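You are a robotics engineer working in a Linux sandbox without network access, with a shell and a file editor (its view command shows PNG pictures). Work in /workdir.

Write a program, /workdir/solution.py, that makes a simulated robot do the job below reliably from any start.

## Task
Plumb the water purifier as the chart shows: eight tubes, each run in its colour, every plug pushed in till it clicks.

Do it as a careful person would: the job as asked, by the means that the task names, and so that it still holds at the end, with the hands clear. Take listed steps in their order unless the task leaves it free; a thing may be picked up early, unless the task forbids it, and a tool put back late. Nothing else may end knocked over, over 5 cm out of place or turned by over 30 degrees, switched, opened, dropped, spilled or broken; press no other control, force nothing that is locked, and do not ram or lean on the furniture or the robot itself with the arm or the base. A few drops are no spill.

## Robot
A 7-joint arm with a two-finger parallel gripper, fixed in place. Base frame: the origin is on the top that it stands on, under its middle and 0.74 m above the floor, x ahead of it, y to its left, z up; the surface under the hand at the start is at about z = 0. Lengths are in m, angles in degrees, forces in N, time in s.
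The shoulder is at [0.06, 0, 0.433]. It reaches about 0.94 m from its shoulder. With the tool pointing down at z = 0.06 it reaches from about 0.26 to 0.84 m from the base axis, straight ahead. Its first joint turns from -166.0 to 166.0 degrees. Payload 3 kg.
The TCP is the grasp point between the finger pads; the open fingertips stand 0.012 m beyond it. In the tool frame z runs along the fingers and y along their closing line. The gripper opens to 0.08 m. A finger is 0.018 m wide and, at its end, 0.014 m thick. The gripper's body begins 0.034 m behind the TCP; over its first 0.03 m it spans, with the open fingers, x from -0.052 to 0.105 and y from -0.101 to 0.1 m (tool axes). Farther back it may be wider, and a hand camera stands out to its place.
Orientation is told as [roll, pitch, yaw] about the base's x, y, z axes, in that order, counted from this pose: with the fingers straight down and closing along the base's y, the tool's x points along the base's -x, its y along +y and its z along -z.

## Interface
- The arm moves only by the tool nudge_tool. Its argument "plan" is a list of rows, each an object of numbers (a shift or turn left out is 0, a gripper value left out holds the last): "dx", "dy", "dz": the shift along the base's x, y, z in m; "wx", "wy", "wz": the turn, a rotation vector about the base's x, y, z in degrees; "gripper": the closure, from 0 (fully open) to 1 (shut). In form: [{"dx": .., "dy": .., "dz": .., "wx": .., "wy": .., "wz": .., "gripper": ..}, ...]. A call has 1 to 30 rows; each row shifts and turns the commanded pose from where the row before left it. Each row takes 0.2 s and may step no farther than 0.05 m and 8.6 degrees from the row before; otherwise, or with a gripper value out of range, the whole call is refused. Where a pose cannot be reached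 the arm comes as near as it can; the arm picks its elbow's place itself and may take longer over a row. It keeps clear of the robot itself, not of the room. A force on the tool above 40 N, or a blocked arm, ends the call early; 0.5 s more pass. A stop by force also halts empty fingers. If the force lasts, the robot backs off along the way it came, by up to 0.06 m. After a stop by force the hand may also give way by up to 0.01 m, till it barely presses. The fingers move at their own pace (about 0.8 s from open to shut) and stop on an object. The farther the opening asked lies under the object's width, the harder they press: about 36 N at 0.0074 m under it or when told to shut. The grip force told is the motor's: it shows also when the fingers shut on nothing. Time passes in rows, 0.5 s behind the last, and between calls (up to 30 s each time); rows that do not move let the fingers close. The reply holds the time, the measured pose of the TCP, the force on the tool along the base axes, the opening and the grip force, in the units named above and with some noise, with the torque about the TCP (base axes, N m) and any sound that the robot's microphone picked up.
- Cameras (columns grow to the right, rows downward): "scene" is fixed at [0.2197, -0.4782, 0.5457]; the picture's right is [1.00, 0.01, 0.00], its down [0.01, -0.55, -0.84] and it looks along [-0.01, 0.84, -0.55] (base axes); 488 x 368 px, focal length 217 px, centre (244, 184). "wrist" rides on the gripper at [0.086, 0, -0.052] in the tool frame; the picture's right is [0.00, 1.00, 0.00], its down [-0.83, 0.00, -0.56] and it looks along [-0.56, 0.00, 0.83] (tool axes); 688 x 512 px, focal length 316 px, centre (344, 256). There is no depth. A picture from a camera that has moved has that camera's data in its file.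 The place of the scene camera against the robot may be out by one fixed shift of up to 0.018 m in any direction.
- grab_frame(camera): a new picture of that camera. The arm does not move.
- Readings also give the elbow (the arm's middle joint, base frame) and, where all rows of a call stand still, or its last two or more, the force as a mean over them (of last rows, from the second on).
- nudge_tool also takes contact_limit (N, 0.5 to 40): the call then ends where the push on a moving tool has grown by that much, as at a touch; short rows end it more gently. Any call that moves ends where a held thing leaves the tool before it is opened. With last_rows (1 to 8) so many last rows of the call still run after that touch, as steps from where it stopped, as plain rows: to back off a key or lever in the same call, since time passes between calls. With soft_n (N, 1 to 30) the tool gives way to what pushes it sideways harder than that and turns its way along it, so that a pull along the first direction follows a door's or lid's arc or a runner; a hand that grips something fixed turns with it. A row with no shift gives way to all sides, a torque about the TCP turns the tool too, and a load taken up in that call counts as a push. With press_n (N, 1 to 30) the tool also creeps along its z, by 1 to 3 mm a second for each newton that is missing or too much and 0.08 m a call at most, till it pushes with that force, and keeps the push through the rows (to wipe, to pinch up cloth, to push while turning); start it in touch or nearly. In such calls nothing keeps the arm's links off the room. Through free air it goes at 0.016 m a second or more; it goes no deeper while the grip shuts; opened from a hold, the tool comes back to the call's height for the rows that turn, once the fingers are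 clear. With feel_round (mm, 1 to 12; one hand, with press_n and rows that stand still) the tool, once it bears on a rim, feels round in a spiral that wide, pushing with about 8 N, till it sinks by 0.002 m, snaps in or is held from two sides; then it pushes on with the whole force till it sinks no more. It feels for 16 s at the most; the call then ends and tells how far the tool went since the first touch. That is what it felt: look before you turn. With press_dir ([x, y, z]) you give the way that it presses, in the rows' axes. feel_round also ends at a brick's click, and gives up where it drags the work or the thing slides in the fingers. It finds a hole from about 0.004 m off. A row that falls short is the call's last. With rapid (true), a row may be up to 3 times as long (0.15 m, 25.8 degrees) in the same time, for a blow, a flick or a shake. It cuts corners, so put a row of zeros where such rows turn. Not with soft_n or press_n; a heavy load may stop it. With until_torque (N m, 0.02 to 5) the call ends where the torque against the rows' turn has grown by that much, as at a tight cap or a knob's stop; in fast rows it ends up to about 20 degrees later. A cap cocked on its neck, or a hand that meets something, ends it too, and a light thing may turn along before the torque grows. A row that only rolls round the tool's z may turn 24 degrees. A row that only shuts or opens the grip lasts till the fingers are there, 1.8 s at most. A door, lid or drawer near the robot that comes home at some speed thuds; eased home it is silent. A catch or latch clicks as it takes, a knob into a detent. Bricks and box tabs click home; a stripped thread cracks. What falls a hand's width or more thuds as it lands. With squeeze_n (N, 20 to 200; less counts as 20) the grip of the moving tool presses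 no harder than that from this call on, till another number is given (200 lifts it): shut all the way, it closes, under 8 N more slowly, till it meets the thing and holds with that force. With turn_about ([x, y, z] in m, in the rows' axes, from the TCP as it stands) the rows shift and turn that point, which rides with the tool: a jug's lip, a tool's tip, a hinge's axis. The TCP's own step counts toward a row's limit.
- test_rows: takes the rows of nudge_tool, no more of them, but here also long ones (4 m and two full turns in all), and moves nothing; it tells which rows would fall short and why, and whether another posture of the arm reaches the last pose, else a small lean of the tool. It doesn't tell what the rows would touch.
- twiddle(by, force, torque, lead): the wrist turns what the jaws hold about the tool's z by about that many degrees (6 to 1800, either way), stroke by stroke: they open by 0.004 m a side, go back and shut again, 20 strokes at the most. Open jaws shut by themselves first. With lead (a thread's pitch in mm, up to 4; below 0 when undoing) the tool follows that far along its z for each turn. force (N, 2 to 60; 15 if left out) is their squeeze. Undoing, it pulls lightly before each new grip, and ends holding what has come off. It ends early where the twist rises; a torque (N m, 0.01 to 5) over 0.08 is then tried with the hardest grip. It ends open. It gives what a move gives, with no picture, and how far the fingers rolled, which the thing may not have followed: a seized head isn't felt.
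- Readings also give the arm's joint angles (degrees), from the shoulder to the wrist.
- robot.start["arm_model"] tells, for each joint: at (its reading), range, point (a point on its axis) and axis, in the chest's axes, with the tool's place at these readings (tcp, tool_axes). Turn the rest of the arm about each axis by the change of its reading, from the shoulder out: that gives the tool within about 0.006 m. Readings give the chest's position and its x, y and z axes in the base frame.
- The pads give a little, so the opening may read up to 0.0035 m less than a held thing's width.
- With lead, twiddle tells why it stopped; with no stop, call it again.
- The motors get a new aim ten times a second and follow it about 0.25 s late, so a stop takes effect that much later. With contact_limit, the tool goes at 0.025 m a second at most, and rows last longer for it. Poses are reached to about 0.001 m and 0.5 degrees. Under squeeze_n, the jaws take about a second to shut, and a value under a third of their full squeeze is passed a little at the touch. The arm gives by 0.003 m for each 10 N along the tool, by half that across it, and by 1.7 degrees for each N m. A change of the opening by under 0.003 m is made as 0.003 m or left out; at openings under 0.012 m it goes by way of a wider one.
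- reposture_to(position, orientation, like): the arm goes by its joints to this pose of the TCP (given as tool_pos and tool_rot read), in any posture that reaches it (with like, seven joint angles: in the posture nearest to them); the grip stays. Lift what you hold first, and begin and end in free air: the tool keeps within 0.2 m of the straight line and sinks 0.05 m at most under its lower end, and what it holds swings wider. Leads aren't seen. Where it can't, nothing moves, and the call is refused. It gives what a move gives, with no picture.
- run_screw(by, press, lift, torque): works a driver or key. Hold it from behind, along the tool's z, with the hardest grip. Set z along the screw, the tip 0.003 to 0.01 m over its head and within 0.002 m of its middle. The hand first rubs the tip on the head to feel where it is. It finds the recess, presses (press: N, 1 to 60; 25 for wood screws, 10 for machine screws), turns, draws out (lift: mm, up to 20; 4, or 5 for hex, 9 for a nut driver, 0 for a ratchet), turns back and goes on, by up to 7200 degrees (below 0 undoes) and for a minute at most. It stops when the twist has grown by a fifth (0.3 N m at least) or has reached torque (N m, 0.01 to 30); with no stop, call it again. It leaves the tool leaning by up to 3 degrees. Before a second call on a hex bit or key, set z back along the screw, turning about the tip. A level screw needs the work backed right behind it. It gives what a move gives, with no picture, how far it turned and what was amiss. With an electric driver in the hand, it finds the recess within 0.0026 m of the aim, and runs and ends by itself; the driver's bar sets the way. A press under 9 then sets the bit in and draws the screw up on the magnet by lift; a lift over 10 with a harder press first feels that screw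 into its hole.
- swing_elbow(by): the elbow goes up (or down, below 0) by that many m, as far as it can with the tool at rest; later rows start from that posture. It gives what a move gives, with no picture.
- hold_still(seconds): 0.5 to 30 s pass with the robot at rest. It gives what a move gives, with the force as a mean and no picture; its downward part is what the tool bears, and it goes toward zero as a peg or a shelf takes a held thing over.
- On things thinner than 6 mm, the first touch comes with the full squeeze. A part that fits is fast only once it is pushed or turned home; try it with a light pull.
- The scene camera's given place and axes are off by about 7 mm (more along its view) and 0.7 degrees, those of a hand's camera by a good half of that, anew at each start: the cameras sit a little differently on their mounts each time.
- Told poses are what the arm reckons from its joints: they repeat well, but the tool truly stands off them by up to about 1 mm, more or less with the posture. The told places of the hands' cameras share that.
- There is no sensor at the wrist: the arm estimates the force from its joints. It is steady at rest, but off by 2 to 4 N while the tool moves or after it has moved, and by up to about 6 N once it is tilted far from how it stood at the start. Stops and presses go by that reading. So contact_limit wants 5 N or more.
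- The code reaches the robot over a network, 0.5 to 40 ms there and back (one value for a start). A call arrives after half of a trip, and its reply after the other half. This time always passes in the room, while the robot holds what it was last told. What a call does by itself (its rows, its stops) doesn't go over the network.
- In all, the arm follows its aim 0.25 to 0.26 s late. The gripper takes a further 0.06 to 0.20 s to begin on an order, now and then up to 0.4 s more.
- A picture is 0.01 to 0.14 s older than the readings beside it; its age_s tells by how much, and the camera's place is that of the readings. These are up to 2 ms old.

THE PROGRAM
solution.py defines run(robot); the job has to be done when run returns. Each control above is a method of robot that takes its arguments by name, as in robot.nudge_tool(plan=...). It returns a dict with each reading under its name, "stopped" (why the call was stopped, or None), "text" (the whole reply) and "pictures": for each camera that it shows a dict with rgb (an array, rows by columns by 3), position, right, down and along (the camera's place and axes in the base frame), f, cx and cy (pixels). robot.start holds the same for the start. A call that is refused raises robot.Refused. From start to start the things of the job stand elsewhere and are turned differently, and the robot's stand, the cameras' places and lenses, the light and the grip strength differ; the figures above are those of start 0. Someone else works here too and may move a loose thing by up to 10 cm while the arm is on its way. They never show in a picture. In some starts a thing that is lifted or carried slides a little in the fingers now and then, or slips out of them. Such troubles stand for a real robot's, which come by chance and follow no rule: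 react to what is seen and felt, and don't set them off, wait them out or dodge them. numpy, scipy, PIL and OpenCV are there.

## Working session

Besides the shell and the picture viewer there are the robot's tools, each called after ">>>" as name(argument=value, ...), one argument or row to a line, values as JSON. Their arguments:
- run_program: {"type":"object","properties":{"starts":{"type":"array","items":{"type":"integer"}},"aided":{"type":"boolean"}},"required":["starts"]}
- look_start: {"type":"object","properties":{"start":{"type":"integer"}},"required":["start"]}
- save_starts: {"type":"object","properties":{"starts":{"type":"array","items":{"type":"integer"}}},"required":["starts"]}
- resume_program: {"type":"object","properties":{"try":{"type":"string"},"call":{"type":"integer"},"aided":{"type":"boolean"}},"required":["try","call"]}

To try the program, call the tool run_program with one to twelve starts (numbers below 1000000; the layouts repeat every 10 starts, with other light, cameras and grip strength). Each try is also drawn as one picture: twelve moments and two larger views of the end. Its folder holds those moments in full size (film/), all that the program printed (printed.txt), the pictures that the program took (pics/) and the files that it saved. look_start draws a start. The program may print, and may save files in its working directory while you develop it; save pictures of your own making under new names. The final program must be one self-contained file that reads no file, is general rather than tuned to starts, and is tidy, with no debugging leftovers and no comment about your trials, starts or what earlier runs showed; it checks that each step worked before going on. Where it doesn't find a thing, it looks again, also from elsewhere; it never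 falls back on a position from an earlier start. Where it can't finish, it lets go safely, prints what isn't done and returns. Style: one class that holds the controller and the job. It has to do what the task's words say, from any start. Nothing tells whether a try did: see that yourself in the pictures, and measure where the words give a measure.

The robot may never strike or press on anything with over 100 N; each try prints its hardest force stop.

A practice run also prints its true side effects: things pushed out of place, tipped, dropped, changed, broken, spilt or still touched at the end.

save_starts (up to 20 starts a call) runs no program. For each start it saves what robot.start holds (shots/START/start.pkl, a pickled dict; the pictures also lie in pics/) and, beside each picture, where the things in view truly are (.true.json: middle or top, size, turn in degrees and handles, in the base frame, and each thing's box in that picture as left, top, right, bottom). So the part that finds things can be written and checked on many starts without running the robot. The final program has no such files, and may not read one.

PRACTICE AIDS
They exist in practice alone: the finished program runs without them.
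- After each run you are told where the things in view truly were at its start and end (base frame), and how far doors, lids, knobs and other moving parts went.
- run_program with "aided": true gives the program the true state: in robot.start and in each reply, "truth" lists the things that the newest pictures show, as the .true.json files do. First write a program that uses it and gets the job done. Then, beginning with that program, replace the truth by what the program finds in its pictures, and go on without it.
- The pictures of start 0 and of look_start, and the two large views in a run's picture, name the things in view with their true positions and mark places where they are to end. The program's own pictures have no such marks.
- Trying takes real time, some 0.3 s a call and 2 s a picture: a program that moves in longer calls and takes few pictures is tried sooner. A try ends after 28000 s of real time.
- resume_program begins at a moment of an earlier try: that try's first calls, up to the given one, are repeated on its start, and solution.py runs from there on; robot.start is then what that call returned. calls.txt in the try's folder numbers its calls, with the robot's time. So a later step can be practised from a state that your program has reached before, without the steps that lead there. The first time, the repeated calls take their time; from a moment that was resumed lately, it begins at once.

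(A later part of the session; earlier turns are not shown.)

View /workdir/v/a.png

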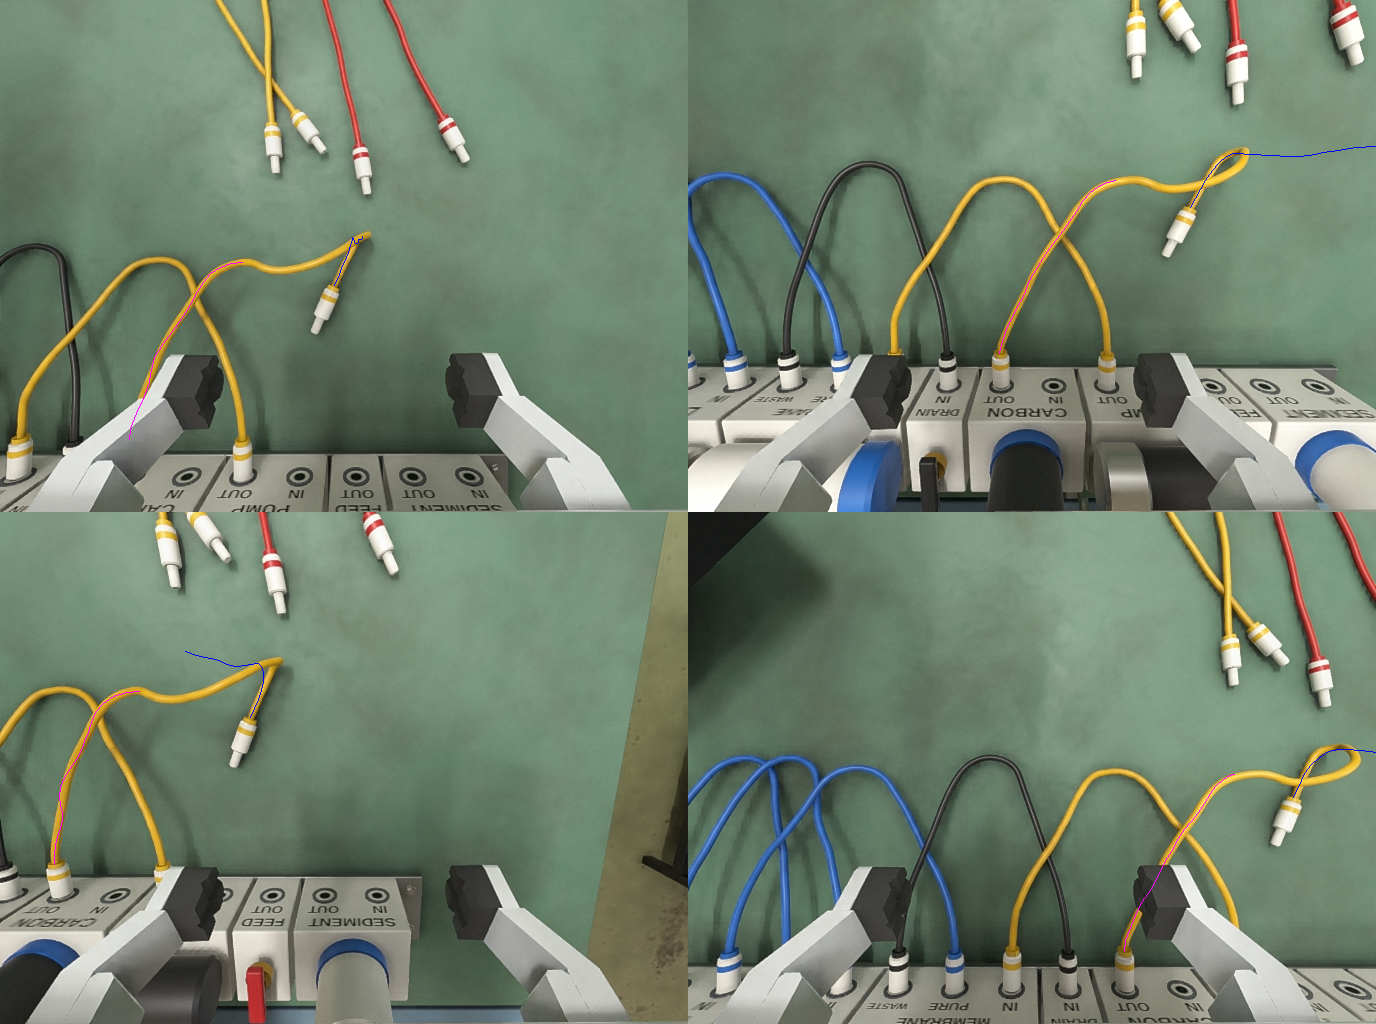

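```bash
cd /workdir && ls && wc -l src/*.py && cat src/a_head.py
```

```text
dv.py
fake.py
kin.py
kin2.py
lg.py
lib0.py
lib1.py
mk.sh
mkx.py
mo.py
mont.py
old
pics
pk.py
plotk.py
pm.py
ports.py
runs
sc.py
shots
solution.py
src
st.py
start0
t1.py
t10.py
t11.py
t12.py
t13.py
t14.py
t15.py
t16.py
t17.py
t18.py
t19.py
t2.py
t20.py
t3.py
t4.py
t5.py
t5b.py
t6.py
t7.py
t8.py
t9.py
t_kin.py
t_kin2.py
t_kin3.py
t_kin4.py
t_rows.py
tr.py
tri.py
v
x1.py
x2.py
x3.py
  218 src/a_head.py
  463 src/b_see.py
  385 src/c_arm.py
   92 src/d_survey.py
  136 src/e_plan.py
  309 src/f_work.py
   38 src/z_dev.py
   16 src/z_exp.py
 1657 total
"""Plumb the water purifier: run eight tubes between its sixteen push-in ports.

Once the purifier is found, all places are in its frame: the origin is on the table
under the middle of the port face, x goes into the face, y to the left and z up.
"""
from itertools import combinations, product
from types import SimpleNamespace

import cv2
import numpy as np
from scipy.ndimage import map_coordinates
from scipy.optimize import least_squares
from scipy.spatial.distance import cdist
from scipy.spatial.transform import Rotation

PORTS = ["SEDIMENT IN", "SEDIMENT OUT", "FEED OUT", "PUMP IN", "PUMP OUT", "CARBON IN",
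         "CARBON OUT", "DRAIN IN", "MEMBRANE IN", "PURE", "WASTE", "LAMP IN", "LAMP OUT",
         "METER IN", "METER OUT", "TAP IN"]
# The chart's runs in the order of work, from right to left: colour, right port, left port.
CHART = [("blue", 15, 12), ("blue", 14, 11), ("blue", 13, 9), ("black", 10, 7),
         ("yellow", 8, 4), ("yellow", 6, 3), ("yellow", 5, 1), ("red", 2, 0)]
COLOURS = ("red", "yellow", "black", "blue")
PITCH, PORT_HEIGHT, RING = 0.048, 0.040, 0.0116
TIP, SHOULDER, COLLET = 0.022, 0.006, 0.026
TUBE_STEPS, TUBE_STEP, WIDTH = 42, 0.009, 0.075

X, Y, Z = np.eye(3)
DOWN = np.diag([-1.0, 1.0, -1.0])
POLE = np.array([-0.16, 0.15])
STAND = np.array([[-0.21, -0.135, 0.064], [0.152, 0.195, 0.102]])
TABLE_BACK, TABLE_SIDE = -0.51, 0.58
CAMERA = np.array([0.086, 0.0, -0.052])
SIGHT = np.array([-0.56, 0.0, 0.83])
OPEN, TILT, HOVER, CARRY, HANG = 0.08, 22, 0.05, 0.10, 0.385
SHOWING = np.array([-0.012, 0, -0.003])
GOOD_GRIP = np.array([0.018, 0, -0.008, 0, 0])


class Trouble(Exception):
    """A step did not work out."""


# ---------------------------------------------------------------- geometry

def unit(v):
    return v / np.maximum(np.linalg.norm(v, axis=-1, keepdims=True), 1e-12)


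def turn(axis, degrees):
    return Rotation.from_rotvec(np.radians(degrees) * axis).as_matrix()


def aim(yaw, tilt):
    """Tool axes with the hand facing along yaw and the fingers tilted forward by tilt."""
    return turn(Z, yaw) @ turn(Y, -tilt) @ DOWN


def rotation_between(start, end):
    """Rotation vector, in degrees, that takes one set of axes to another."""
    return np.degrees(Rotation.from_matrix(end @ start.T).as_rotvec())


def bearing(v):
    return np.degrees(np.arctan2(v[..., 1], v[..., 0]))


def wrapped(degrees):
    return (degrees + 180) % 360 - 180


def port_place(index):
    return np.multiply.outer((7.5 - np.asarray(index)) * PITCH, Y) + PORT_HEIGHT * Z


def port_y(index):
    return (7.5 - index) * PITCH


def grid(xs, ys, zs):
    return np.array(list(product(xs, ys, zs)), float)


def box_distance(points, low, high):
    """Distance of points from an upright box, below zero inside it."""
    beyond = np.maximum(np.subtract(low, points), np.subtract(points, high))
    return np.linalg.norm(np.maximum(beyond, 0), axis=-1) + np.minimum(beyond.max(-1), 0)


def finger_points(opening):
    """Points on the outline of both fingers, in the tool frame."""
    sides = opening / 2 + np.array([0.0, 0.007, 0.014])
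    return grid([-0.009, 0, 0.009], np.r_[sides, -sides], [0.012, -0.004, -0.02])


def body_points():
    """Points on the outline of the gripper's body, its bracket and its camera, in the tool frame."""
    across = np.linspace(-0.101, 0.101, 21)
    return np.vstack([grid([-0.021, 0, 0.021], across, [-0.034]),
                      grid([-0.03, 0.03], across[::4], [-0.065, -0.11]),
                      grid([-0.052], [-0.03, 0, 0.03], [-0.057, -0.11]),
                      grid([-0.05, 0.05], [-0.05, 0.05], [-0.15, -0.25]),
                      grid([0.076, 0.104], [-0.014, 0.014], [-0.044, -0.062]),
                      grid([0.089], [-0.014, 0.014], [-0.034])])


# ---------------------------------------------------------------- pictures

def project(view, points):
    seen = (points - view.origin) @ view.axes
    return seen[..., :2] / np.maximum(seen[..., 2:], 1e-3) * view.focal + view.centre


def rays(view, pixels):
    flat = (pixels - view.centre) / view.focal
    return np.concatenate([flat, np.ones_like(flat[..., :1])], -1) @ view.axes.T


def at_height(view, pixels, z):
    ray = rays(view, pixels)
    return view.origin + ray * (z - view.origin[2]) / np.minimum(ray[..., 2:], -1e-3)


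def sample(view, image, points, outside=np.nan):
    """Values of a one-channel image at the places where the points are seen."""
    pixels = project(view, points)
    return map_coordinates(image, [pixels[..., 1], pixels[..., 0]], order=1, cval=outside)


def ring_likeness(view, centres, along):
    """Correlation with a port's ring pattern at each centre, on a face running along `along`."""
    radii = np.array([0.001, 0.0025, 0.0062, 0.0089, 0.0102, 0.0132, 0.0145])
    shade = np.repeat([0.1, 0.1, 0.9, 0.4, 0.4, 1.0, 1.0], 12)
    angles = np.arange(12) * np.pi / 6
    spokes = np.outer(np.cos(angles), along) + np.outer(np.sin(angles), Z)
    seen = sample(view, view.grey, centres[:, None] + (radii[:, None, None] * spokes).reshape(-1, 3))
    return np.nan_to_num(unit(seen - seen.mean(1, keepdims=True)) @ unit(shade - shade.mean()))


def find_row(view):
    """The best row of ports in a view: (its score, a port's place, the bearing into the face)."""
    dark = cv2.GaussianBlur(view.grey, (0, 0), 3.0) - cv2.GaussianBlur(view.grey, (0, 0), 1.0)
    rows, cols = np.nonzero((dark == cv2.dilate(dark, np.ones((5, 5)))) & (dark > 6))
    spots = at_height(view, np.c_[cols, rows].astype(float), PORT_HEIGHT)
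    spots = spots[np.linalg.norm(spots - view.origin, axis=1) < 0.7]
    best = 0, None, None
    if len(spots) < 3:
        return best
    likeness = np.max([ring_likeness(view, spots, turn(Z, a) @ Y) for a in range(-90, 90, 15)], 0)
    spots = spots[likeness > 0.7]
    for a, b in combinations(spots, 2):
        if abs(np.linalg.norm(b - a) / PITCH - 1) > 0.1:
            continue
        origin, step = a, b - a
        for reach in (2, 5, 16):
            index = np.round((spots - origin) @ step / (step @ step))
            near = np.linalg.norm(spots - origin - np.outer(index, step), axis=1) < 0.005
            near &= np.abs(index) <= reach
            if len(set(index[near])) < 3:
                break
            step, origin = np.polyfit(index[near], spots[near], 1)
        else:
            score = np.maximum(0, ring_likeness(view, spots[near], unit(step)) - 0.7).sum()
            if score > best[0]:
                inward = np.cross(step, Z)
                inward *= np.sign(inward @ (origin - view.origin))
                best = score, origin + step * np.round(np.median(index[near])), float(bearing(inward))
    return best


def ring_edges(view, centre, reach=0.002):
    """Spokes of a ring on the face, and how far outside its radius the rim is seen on each."""
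    angles = np.arange(48) * np.pi / 24
    spokes = np.outer(np.cos(angles), Y) + np.outer(np.sin(angles), Z)
    offsets = np.linspace(-reach, reach, 33)
    seen = sample(view, view.grey, centre + (RING + offsets)[:, None] * spokes[:, None])
    rise = np.gradient(cv2.GaussianBlur(np.log(seen + 10), (0, 0), sigmaX=2, sigmaY=1e-3), axis=1)
    peak, good = subsample_peak(rise)
    good &= np.nan_to_num(seen[:, -4:].mean(1)) > 1.25 * np.nan_to_num(seen[:, :4].mean(1))
    return spokes[good], np.interp(peak[good], np.arange(33), offsets)


def subsample_peak(profiles):
    """Place of each row's highest value, between samples, and whether it is a true peak."""
    good = np.isfinite(profiles).all(1)
    profiles = np.nan_to_num(profiles)
    top = profiles.argmax(1)
    good &= (top > 0) & (top < profiles.shape[1] - 1)
    top = np.clip(top, 1, profiles.shape[1] - 2)
    left, mid, right = (profiles[np.arange(len(top)), top + k] for k in (-1, 0, 1))
    return top + 0.5 * (left - right) / np.minimum(left - 2 * mid + right, -1e-9), good


def robust_fit(design, values, scale):
    """Linear fit that disregards outliers: the solution and its residuals."""
    weights = np.ones(len(values))
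    for width in (4, 2, 1, 1, 1, 1):
        solution = np.linalg.lstsq(design * weights[:, None], values * weights, rcond=None)[0]
        residuals = values - design @ solution
        weights = 1 / (1 + (residuals / (scale * width)) ** 2)
    return solution, residuals


def find_ring(view, expected, reach):
    """Middle of the open port within reach of the expected place on the face, or None."""
    steps = np.arange(-reach, reach + 1e-6, 0.001)
    trials = expected + np.array([(0, y, z) for y, z in product(steps, steps)])
    likeness = ring_likeness(view, trials, Y)
    if likeness.max() < 0.8:
        return None
    centre = trials[likeness.argmax()]
    for _ in range(2):
        spokes, offsets = ring_edges(view, centre)
        if len(spokes) < 36:
            return None
        shift, residuals = robust_fit(np.c_[spokes[:, 1:], np.ones(len(spokes))], offsets, 0.0004)
        centre = centre + [0, shift[0], shift[1]]
    return centre if np.median(np.abs(residuals)) < 0.0006 else None
```

```bash
cd /workdir && cat src/b_see.py
```

```text
# ---------------------------------------------------------------- plugs and tubes

def ramp(value, start, end):
    return np.clip((value - start) / (end - start), 0, 1)


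def classify(view, table_colour, hidden):
    """Add maps to the view that tell how much each pixel is table, white or a tube's colour."""
    rgb = cv2.GaussianBlur((view.rgb / table_colour * [0.82, 1, 0.84]).astype(np.float32), (0, 0), 0.6)
    level = rgb.mean(-1)
    redder, bluer = ((rgb[..., k] - rgb[..., 1]) / (level + 0.1) for k in (0, 2))
    maps = {"red": ramp(redder, 0.15, 0.55) * ramp(bluer, -0.45, -0.3),
            "yellow": ramp(bluer, -0.22, -0.5) * ramp(redder, -0.04, 0.08) * ramp(redder, 0.65, 0.5),
            "blue": ramp(bluer, 0.05, 0.35) * ramp(redder, 0.05, -0.05)}
    plain = np.clip(1 - sum(maps.values()), 0, 1)
    green = plain * ramp(redder, -0.04, -0.11) * ramp(bluer, -0.02, -0.09)
    light = level * (cv2.blur(green, (41, 41)) + 0.03) / (cv2.blur(level * green, (41, 41)) + 0.025)
    maps["black"] = (plain - green) * ramp(light, 1.1, 0.75) + 0.5 * green * ramp(light, 0.6, 0.4)
    maps["white"] = (plain - green) * ramp(light, 0.9, 1.4)
    maps["table"] = green
    view.maps = {name: np.where(hidden, np.nan, image).astype(np.float32) for name, image in maps.items()}
    return view


def plug_pattern():
    """Sample points of a plug's looks: along, across and up in m, then the weights of white and colour."""
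    rows = []

    def add(stations, radius, shares, white, colour):
        for station, share in product(stations, shares):
            rows.append((station, radius * share, radius * np.sqrt(max(0, 1 - share ** 2)), white, colour))

    add((13, 17, 20.5), 4, (-0.6, 0, 0.6), 1, 0)
    add((4.5, 0, -4.5, -9), 7.5, (-0.8, -0.4, 0, 0.4, 0.8), 1, 0)
    add((-12.5, -14.5), 7.5, (-0.7, -0.3, 0.3, 0.7), -1, 1.5)
    add((-18,), 7.5, (-0.7, -0.3, 0.3, 0.7), 2, -1)
    add((-24.5,), 6, (-0.6, 0, 0.6), -1, 1.5)
    add((-31, -36), 3.2, (0,), -1, 2)
    add((14, 19), 6.5, (-1, 1), -1.5, 0)
    add((3, -6, -18), 9.5, (-1, 1), -1, 0)
    add((28,), 2, (-1, 1), -1, 0)
    pattern = np.array(rows) * [0.001, 0.001, 0.001, 1, 1]
    pattern[:, 3:] /= np.maximum(pattern[:, 3:], 0).sum()
    return pattern


PATTERN = plug_pattern()


def direction(yaw, pitch):
    yaw, pitch = np.radians(yaw), np.radians(pitch)
    return np.stack([np.cos(yaw) * np.cos(pitch), np.sin(yaw) * np.cos(pitch), np.sin(pitch)], -1)


def plug_likeness(views, colour, poses):
    """How well a plug fits the views at each pose (x, y, z, yaw, pitch): 1 at best."""
    centres, axes = poses[:, :3], direction(poses[:, 3], poses[:, 4])
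    total, count = np.zeros(len(poses)), np.full(len(poses), 1e-6)
    for view in views:
        across = unit(np.cross(view.origin - centres, axes))
        frames = np.stack([axes, across, np.cross(axes, across)], 1)
        points = centres[:, None] + PATTERN[:, :3] @ frames
        fit = (sample(view, view.maps["white"], points) * PATTERN[:, 3]
               + sample(view, view.maps[colour], points) * PATTERN[:, 4])
        total += np.nansum(fit, 1)
        count += np.isfinite(fit) @ np.maximum(PATTERN[:, 3:], 0).sum(1)
    return total / np.maximum(count, 0.9)


def seeing(views, point):
    """The views in which a point shows."""
    return [view for view in views if np.isfinite(sample(view, view.maps["table"], point[None])[0])]


def new_plug(colour, pose, likeness, port=None):
    return SimpleNamespace(colour=colour, pose=pose, centre=pose[:3], axis=direction(*pose[3:]),
                           likeness=likeness, port=port, mate=None, course=None, certainty=0)


def fit_plug(views, colour, pose, spread, random, rounds=7):
    """The plug that fits the views best near a pose, found by a shrinking random search."""
    for share in np.geomspace(1, 0.15, rounds):
        poses = pose + random.normal(size=(60, 5)) * spread * share
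        poses[0] = pose
        lowest = 0.0072 + 0.012 * np.abs(np.sin(np.radians(poses[:, 4])))
        poses[:, 2] = np.maximum(poses[:, 2], lowest)
        likeness = plug_likeness(views, colour, poses)
        merit = likeness - 1.0 * (poses[:, 2] - 0.0072)
        pose = poses[np.argsort(-merit)[:6]].mean(0)
    return new_plug(colour, pose, plug_likeness(views, colour, pose[None])[0])


def plug_hints(view):
    """Rough poses of plugs in one view, each with its likeness and colour."""
    white = cv2.GaussianBlur(np.nan_to_num(view.maps["white"]), (0, 0), 3)
    white += 1e-4 * cv2.GaussianBlur(white, (0, 0), 3)
    rows, cols = np.nonzero((white == cv2.dilate(white, np.ones((7, 7)))) & (white > 0.5))
    spots = at_height(view, np.c_[cols, rows].astype(float), 0.0075)
    in_front = (spots[:, 0] < -0.004) | ((np.abs(spots[:, 1]) > 0.42) & (spots[:, 0] < 0.1))
    hints = []
    for spot in spots[in_front & (np.linalg.norm(spots[:, :2] - view.origin[:2], axis=1) < 0.4)]:
        trials = grid(np.arange(0, 360, 15), [-0.003, 0.002, 0.006], [0])
        poses = np.c_[spot + direction(trials[:, 0], trials[:, 2]) * trials[:, 1:2], trials[:, ::2]]
        for colour in COLOURS:
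            likeness = plug_likeness([view], colour, poses)
            hints.append((likeness.max(), colour, poses[likeness.argmax()], view))
        hints[-4:] = [max(hints[-4:], key=lambda hint: hint[0])]
    return [hint for hint in hints if hint[0] > 0.4]


def spine(plug):
    """Points along the axis of a plug's body."""
    return plug.centre + np.outer(np.linspace(-0.022, 0.006, 8), plug.axis)


def gap(points, others):
    return cdist(points, others).min()


def same_plug(views, plug, other):
    """Whether two finds overlap, in space or in most of the views."""
    apart = [gap(*(unit(spine(p) - view.origin) for p in (plug, other))) * np.linalg.norm(plug.centre - view.origin)
             for view in views]
    return gap(spine(plug), spine(other)) < 0.008 or np.mean(apart) < 0.006


def find_plugs(views, seated, random):
    """All loose plugs that the views show."""
    plugs = []
    hints = sorted((hint for view in views for hint in plug_hints(view)), key=lambda hint: -hint[0])
    for _, colour, pose, view in hints:
        ray = unit(pose[:3] - view.origin)
        if any(np.linalg.norm(np.cross(plug.centre - view.origin, ray)) < 0.009 for plug in plugs + seated):
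            continue
        watchers = seeing(views, pose[:3])
        trials = grid(np.arange(0, 0.055, 0.003), [-30, -15, 0, 15, 30], [0])
        poses = np.c_[pose[:3] + trials[:, :1] * ray / ray[2], np.full(len(trials), pose[3]), trials[:, 1]]
        pose = poses[(plug_likeness(watchers, colour, poses) - trials[:, 0] - 0.001 * np.abs(trials[:, 1])).argmax()]
        plug = fit_plug(watchers, colour, pose, [0.002, 0.002, 0.002, 7, 7], random)
        if plug.likeness > 0.5 and not any(same_plug(watchers, plug, other) for other in plugs + seated):
            plugs.append(plug)
    return plugs


def tube_misfit(views, colour, points):
    """How unlike the middle of a tube of this colour each point looks: 0 at best, about 2 on bare table."""
    total, count = np.full(len(points), 0.08), np.full(len(points), 0.1)
    for view in views:
        if ("trail", colour) not in view.maps:
            maps = view.maps
            likeness = 0.88 * maps[colour] + 0.25 * np.clip(1 - maps["table"] - maps[colour], 0, 1)
            maps["trail", colour] = -np.log(0.12 + cv2.GaussianBlur(likeness, (0, 0), 2.5))
        misfit = sample(view, view.maps["trail", colour], points)
        total += np.nan_to_num(misfit)
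        count += np.isfinite(misfit)
    return total / count


def trace(views, plug, steps):
    """Likely courses of a plug's tube over so many steps: their points and their costs."""
    bends = grid([-34, -27, -20, -14, -9, -4, 0, 4, 9, 14, 20, 27, 34], [-18, -8, 0, 8, 18], [0])[:, :2]
    paths = (plug.centre - COLLET * plug.axis)[None, None]
    angles = np.array([[plug.pose[3] + 180, -plug.pose[4]]])
    costs, last_bend = np.zeros(1), np.zeros((1, 2))
    views = [view for view in views if np.linalg.norm(view.origin[:2] - plug.centre[:2]) < 0.5]
    for step in range(steps):
        parent, bend = np.divmod(np.arange(len(costs) * len(bends)), len(bends))
        bend = bends[bend]
        heading = angles[parent] + bend
        points = paths[parent, -1] + TUBE_STEP * direction(*heading.T)
        points[:, 2] = np.maximum(points[:, 2], 0.003)
        heading[:, 1] = np.degrees(np.arcsin((points[:, 2] - paths[parent, -1, 2]) / (1.0001 * TUBE_STEP)))
        jerk = (bend - last_bend[parent]) ** 2 @ [0.002, 0.001] if step > 1 else 0
        total = (costs[parent] + tube_misfit(views, plug.colour, points) + 2 * points[:, 2]
                 + bend ** 2 @ [0.0008, 0.0003] + jerk)
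        order = np.argsort(total)[:3000]
        cells = np.c_[points[order] / [0.003, 0.003, 0.005], heading[order, 0] / 12].round().astype(np.int64)
        keep = order[np.sort(np.unique(cells @ [1 << 36, 1 << 24, 1 << 12, 1], return_index=True)[1])[:300]]
        paths = np.concatenate([paths[parent[keep]], points[keep, None]], 1)
        angles, costs, last_bend = heading[keep], total[keep], bend[keep]
    return paths, costs


def join(one, other):
    """The best way to join two half courses into one tube: its cost and its points."""
    (paths, costs), (other_paths, other_costs) = one, other
    ends, other_ends = paths[:, -1, None], other_paths[None, :, -1]
    ahead, other_ahead = unit(ends - paths[:, -2, None]), unit(other_ends - other_paths[None, :, -2])
    step, way = other_ends - ends, unit(ahead - other_ahead)
    along = (step * way).sum(-1)
    aside = (step ** 2).sum(-1) - along ** 2
    kink = np.degrees(np.arccos(np.clip(-(ahead * other_ahead).sum(-1), -1, 1)))
    total = (costs[:, None] + other_costs + (along / 0.005) ** 2 + aside / 0.003 ** 2
             + (np.maximum(kink - 25, 0) / 10) ** 2)
    first, second = np.unravel_index(total.argmin(), total.shape)
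    return total.min(), np.vstack([paths[first], other_paths[second, -2::-1]])


def matchings(ends):
    """Every way to pair the ends off; an end may also stay single."""
    if not ends:
        yield []
        return
    for mate in ends:
        for rest in matchings([end for end in ends[1:] if end != mate]):
            yield [(ends[0], mate)] + rest


def pair_up(views, plugs, count):
    """Sort plugs of one colour into at most count tubes.

    Each plug that belongs to a tube gets its mate, the tube's course
    and, as certainty, how much worse any pairing without that mate would fit the views.
    """
    halves = [trace(views, plug, TUBE_STEPS // 2) for plug in plugs]
    joins = {}
    for i, j in combinations(range(len(plugs)), 2):
        ports = {plugs[i].port, plugs[j].port}
        settled = any(plug.mate for plug in (plugs[i], plugs[j]))
        if plugs[i].mate is plugs[j] or (None in ports and not settled):
            joins[i, j] = join(halves[i], halves[j])
    options = []
    for matching in matchings(list(range(len(plugs)))):
        pairs = [(i, j) for i, j in matching if i != j]
        singles = [plugs[i] for i, j in matching if i == j]
        if len(pairs) <= count and all(pair in joins for pair in pairs) and not any(p.mate for p in singles):
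            shared = sum(np.maximum((cdist(joins[a][1], joins[b][1]).min(1) < 0.0045).sum() - 3, 0)
                         for a, b in combinations(pairs, 2))
            cost = sum(joins[pair][0] for pair in pairs) + shared + sum(80 * p.likeness ** 3 for p in singles)
            options.append((cost, pairs))
    best, pairs = min(options)
    for i, j in pairs:
        certainty = min([cost for cost, others in options if (i, j) not in others], default=np.inf) - best
        for plug, mate, course in ((plugs[i], plugs[j], joins[i, j][1]), (plugs[j], plugs[i], joins[i, j][1][::-1])):
            plug.mate, plug.course, plug.certainty, plug.cost = mate, course, certainty, joins[i, j][0]
    singles = sorted((plug for plug in plugs if not plug.mate), key=lambda plug: -plug.likeness)
    stand_ins = [hidden_mate(views, plug) for plug in singles[:count - len(pairs)]]
    paired = [plug for plug in plugs + stand_ins if plug.mate]
    for plug in paired:
        plug.misfit = tube_misfit(views, plug.colour, plug.course)
    return paired


def hidden_mate(views, plug):
    """Give a plug whose mate does not show a stand-in for it, at the far end of its tube."""
    paths, costs = trace(views, plug, TUBE_STEPS)
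    course = paths[costs.argmin()]
    axis = unit(course[-1] - course[-3])
    mate = new_plug(plug.colour, np.r_[course[-1] + COLLET * axis, bearing(axis), 0], 0)
    plug.mate, plug.course, mate.mate, mate.course = mate, course, plug, course[::-1]
    return mate


def curl(plug):
    """1 if the tube bends round to the plug's left, -1 if to its right."""
    return -np.copysign(1, wrapped(np.diff(bearing(np.diff(plug.course[::2], axis=0)))).sum())


def crossed(plug):
    """Whether a tube's plugs lie the other way round than its bend would have them."""
    return curl(plug) * np.cross(plug.axis + plug.mate.axis, plug.mate.centre - plug.centre)[2] < 0.01


def resting_point(centre, yaw, mate_centre, mate_yaw, station):
    """Where a point, `station` behind a plug's middle, rests with the two plugs so placed, and its yaw there."""
    axis, mate_axis = direction(yaw, 0), direction(mate_yaw, 0)
    start, end = centre - COLLET * axis, mate_centre - COLLET * mate_axis
    t = np.linspace(0, 1, 60)[:, None]
    for reach in np.arange(0.1, 0.3, 0.005):
        curve = np.vstack([centre, (1 - t) ** 2 * ((1 + 2 * t) * start - 3 * t * reach * axis)
                           + t ** 2 * ((3 - 2 * t) * end - 3 * (1 - t) * reach * mate_axis)])
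        lengths = np.cumsum(np.linalg.norm(np.diff(curve, axis=0), axis=1))
        if lengths[-1] > COLLET + TUBE_STEPS * TUBE_STEP:
            break
    k = np.searchsorted(lengths, station)
    along = unit(curve[k] - curve[k + 1])
    return curve[k + 1] + (lengths[k] - station) * along, bearing(along)


def centre_line(plug):
    """Points about a millimetre apart from tip to tip of a tube, and which of them lie in its plugs."""
    knots = np.vstack([plug.centre + TIP * plug.axis, plug.course, plug.mate.centre + TIP * plug.mate.axis])
    lengths = np.r_[0, np.cumsum(np.linalg.norm(np.diff(knots, axis=0), axis=1))]
    along = np.linspace(0, lengths[-1], 470)
    points = np.stack([np.interp(along, lengths, column) for column in knots.T], 1)
    return points, (along < lengths[1] + 0.004) | (along > lengths[-2] - 0.004)


def interruption(views, line, at):
    """How much the looks of a tube change about one point of its centre line."""
    points, in_plug = line
    if in_plug[at]:
        return 0.3
    points = points[(np.abs(np.arange(len(points)) - at) < 15) & ~in_plug]
    changes = []
    for view in sorted(seeing(views, points[0]), key=lambda view: np.linalg.norm(view.origin - points[0]))[:3]:
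        seen = np.stack([sample(view, view.rgb[..., k].astype(np.float32), points, 0) for k in range(3)], 1)
        seen = cv2.blur(np.log(seen + 30), (1, 3))
        changes.append(np.linalg.norm(seen - np.median(seen, 0), axis=1).max())
    return np.mean(changes) if changes else 0.3


def overlap(views, plug, other):
    """Above 0 if the plug's tube lies on the other's, below 0 if under it, and 0 if they do not cross."""
    line, other_line = centre_line(plug), centre_line(other)
    apart = cdist(line[0][:, :2], other_line[0][:, :2]) - 0.003 * np.add.outer(line[1], other_line[1])
    votes = 0
    while apart.min() < 0.002:
        at, other_at = np.unravel_index(apart.argmin(), apart.shape)
        higher = line[0][at, 2] - other_line[0][other_at, 2]
        votes += interruption(views, other_line, other_at) - interruption(views, line, at) + 30 * higher
        apart[max(at - 25, 0):at + 25, max(other_at - 25, 0):other_at + 25] = 1
    return votes


# ---------------------------------------------------------------- the plug in the hand

def spokes_at(degrees):
    """Directions round the x axis, counted from straight up."""
    return np.outer(np.sin(np.radians(degrees)), Y) + np.outer(np.cos(np.radians(degrees)), Z)


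def fit_edges(view, images, outline, values, prior, spread, reach):
    """Adjust values till each part of an outline lies on rising edges of its image.

    Also tells, for each part, the share of its points that do.
    """
    for width in (reach, reach / 2):
        offsets = np.linspace(-width, width, 25)
        parts = outline(values)
        rise = np.gradient(np.vstack([sample(view, image, points[:, None] + offsets[:, None] * rising[:, None])
                                      for image, (points, rising) in zip(images, parts)]), offsets, axis=1)
        points, rising = np.concatenate(parts, 1)
        peak, good = subsample_peak(rise)
        good &= np.nan_to_num(rise).max(1) > 150
        found = project(view, points + np.interp(peak, np.arange(25), offsets)[:, None] * rising)
        normals = unit(project(view, points + 0.001 * rising) - project(view, points))

        def misfit(trial):
            errors = ((project(view, np.concatenate(outline(trial), 1)[0]) - found) * normals).sum(1)
            return np.r_[errors * good, np.repeat((trial - prior) / spread, 9) / 4]

        fit = least_squares(misfit, values, loss="soft_l1", f_scale=0.5, x_scale=spread)
        values = fit.x
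    fits = good & (np.abs(fit.fun[:len(good)]) < 0.9)
    return values, [part.mean() for part in np.split(fits, np.cumsum([len(part[0]) for part in parts])[:-1])]


def paleness(view):
    """An image that is high on white and low on black and on every colour."""
    return np.sqrt(cv2.GaussianBlur(view.rgb.min(-1).astype(np.float32), (0, 0), 0.8)) / 5


def port_shift(view, port):
    """How far from its expected place a port is seen, going by its rim and those of its neighbours."""
    top, whole = spokes_at(np.linspace(-35, 35, 17)), spokes_at(np.arange(0, 360, 12))
    rims = [(port, top)] + [(k, whole) for k in (port - 1, port + 1) if 0 <= k < len(PORTS)]
    shift, shares = fit_edges(view, [paleness(view)] * 3,
                              lambda shift: [(port_place(k) + shift + RING * spokes, spokes) for k, spokes in rims],
                              np.zeros(3), np.zeros(3), np.full(3, 0.0015), 0.0025)
    return shift, shares


def held_outline(grip):
    """Edges of a held plug seen from behind, in the hand's axes: collet, band and shoulder."""
    axes = turn(Z, grip[3]) @ turn(Y, -grip[4])
    parts = []
    for station, radius, end, count, sign in ((-COLLET, 0.00585, 110, 31, 1), (-0.016, 0.0075, 50, 9, -1),
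                                              (-0.011, 0.0075, 50, 9, 1), (SHOULDER, 0.0075, 45, 21, -1)):
        spokes = spokes_at(np.linspace(-end, end, count)) @ axes.T
        parts.append((grip[:3] + station * axes[:, 0] + radius * spokes, sign * spokes))
    return parts


def find_grip(views, place, hand, expected):
    """The pose of the held plug in the hand's axes, and the shares of its edges that fit.

    The views are taken with the hand at several heights, so what changes between them is background.
    """
    view = views[-1]
    view = SimpleNamespace(**{**vars(view), "origin": (view.origin - place) @ hand, "axes": hand.T @ view.axes})
    pales = [paleness(each) for each in views]
    pale = 1.5 * np.min(pales, 0) - 0.5 * np.max(pales, 0)
    rgb = cv2.GaussianBlur(np.mean([each.rgb for each in views], 0, np.float32), (0, 0), 0.6) / 80
    spokes = spokes_at(np.linspace(-110, 110, 23))
    start = expected[:3] - COLLET * direction(*expected[3:])
    centres = start + grid(np.arange(-9, 10, 3), [-0.8, -0.4, 0, 0.4, 0.8], np.arange(-9, 9, 0.3)) / 1000
    inner, outer = (np.stack([sample(view, rgb[..., k], centres[:, None] + radius * spokes, 0) for k in range(3)], -1)
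                    for radius in (0.0052, 0.0068))
    colours = np.median(inner, 1, keepdims=True)
    inner, outer = (np.minimum(np.linalg.norm(seen - colours, axis=-1), 0.5).mean(1) for seen in (inner, outer))
    best = (outer - 2 * inner - 5 * np.linalg.norm(centres - start, axis=1)).argmax()
    unlike = np.linalg.norm(rgb - colours[best], axis=-1)

    def contrast(grip):
        *band, (rim, inward) = held_outline(grip)[1:]
        edges = sum(np.minimum(sample(view, pale, points + 0.0003 * rising, 0)
                               - sample(view, pale, points - 0.0003 * rising, 0), 0.25).mean()
                    for points, rising in band)
        beyond = [sample(view, pale, rim - gap * inward, 0) for gap in (0.0005, 0.001, 0.002, 0.003)]
        return edges + (sample(view, pale, rim + 0.0004 * inward, 0) - np.mean(beyond, 0)).mean()

    grip = max((np.r_[centres[best] + COLLET * direction(0, pitch), 0, pitch] for pitch in np.arange(-12, 20, 0.5)),
               key=contrast)
    return fit_edges(view, [unlike, pale, pale, pale], held_outline, grip, np.r_[expected[0], 0, grip[2:]],
                     np.array([0.003, 0.0007, 0.004, 0.7, 5]), 0.0008)


# ---------------------------------------------------------------- room for the hand

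def chain(plug):
    """Balls (x, y, z, radius) that fill a plug and its tube, and how far behind its middle each one lies."""
    stations = np.array([-0.018, -0.012, -0.002, 0.003, 0.008, 0.013, 0.018])
    balls = np.c_[plug.centre - np.outer(stations, plug.axis), np.where(stations < -0.01, 0.004, 0.0075)]
    tube = np.vstack([plug.course, (plug.course[1:] + plug.course[:-1]) / 2])
    along = np.r_[np.arange(len(plug.course)), np.arange(len(plug.course) - 1) + 0.5]
    return np.vstack([balls, np.c_[tube, np.full(len(tube), 0.0032)]]), np.r_[stations, COLLET + TUBE_STEP * along]


def clutter(plugs, plug):
    """Balls that fill everything on the table but a plug and its tube."""
    return np.vstack([np.zeros((0, 4))] + [chain(other)[0][:7 if other is plug.mate else None]
                                           for other in plugs if other is not plug])


def curtains(balls, place):
    """The balls near a place and copies of them below, since a hand that comes down must pass them."""
    balls = balls[np.linalg.norm(balls[:, :2] - place[:2], axis=1) < 0.05]
    return np.vstack([balls[balls[:, 2] > drop] - [0, 0, drop, 0] for drop in np.arange(0, 0.08, 0.006)])


def ball_gap(balls, place, tool, low, high):
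    """The least gap between balls and a box that is given in the tool frame."""
    return np.min(box_distance((balls[:, :3] - place) @ tool, low, high) - balls[:, 3], initial=0.02)


def finger_gap(balls, place, tool, opening):
    """The least gap between balls and the fingers, with the space between the fingers."""
    return min(ball_gap(balls, place, tool, [-0.009, -half, -0.05], [0.009, half, end])
               for half, end in ((opening / 2 + 0.014, 0.012), (opening / 2 + 0.018, -0.002)))


def camera_gap(balls, place, tool):
    """The least gap between the camera and balls, which give way until they lie on something."""
    low = np.c_[balls[:, :2], np.minimum(balls[:, 2], balls[:, 3] + 0.005), balls[:, 3]]
    return ball_gap(low, place, tool, [0.076, -0.014, -0.06], [0.092, 0.014, -0.035])


def cramped(space):
    """Cost of a gap: none from 6 mm on, 1 at a touch."""
    return np.maximum(0, 1 - space / 0.006) ** 2


def loose_tubes(plugs):
    """The tubes with neither end in a port, each given by its right plug."""
    return [plug for plug in plugs if plug.port is None and plug.mate.port is None and curl(plug) > 0]


def intrudes(tube, zone):
    """Whether a tube lies where a loop between two places along the row would come down on it."""
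    x, y, _ = centre_line(tube)[0].T
    return ((x > -0.22) & (y > zone[0]) & (y < zone[1])).sum() > 20
```

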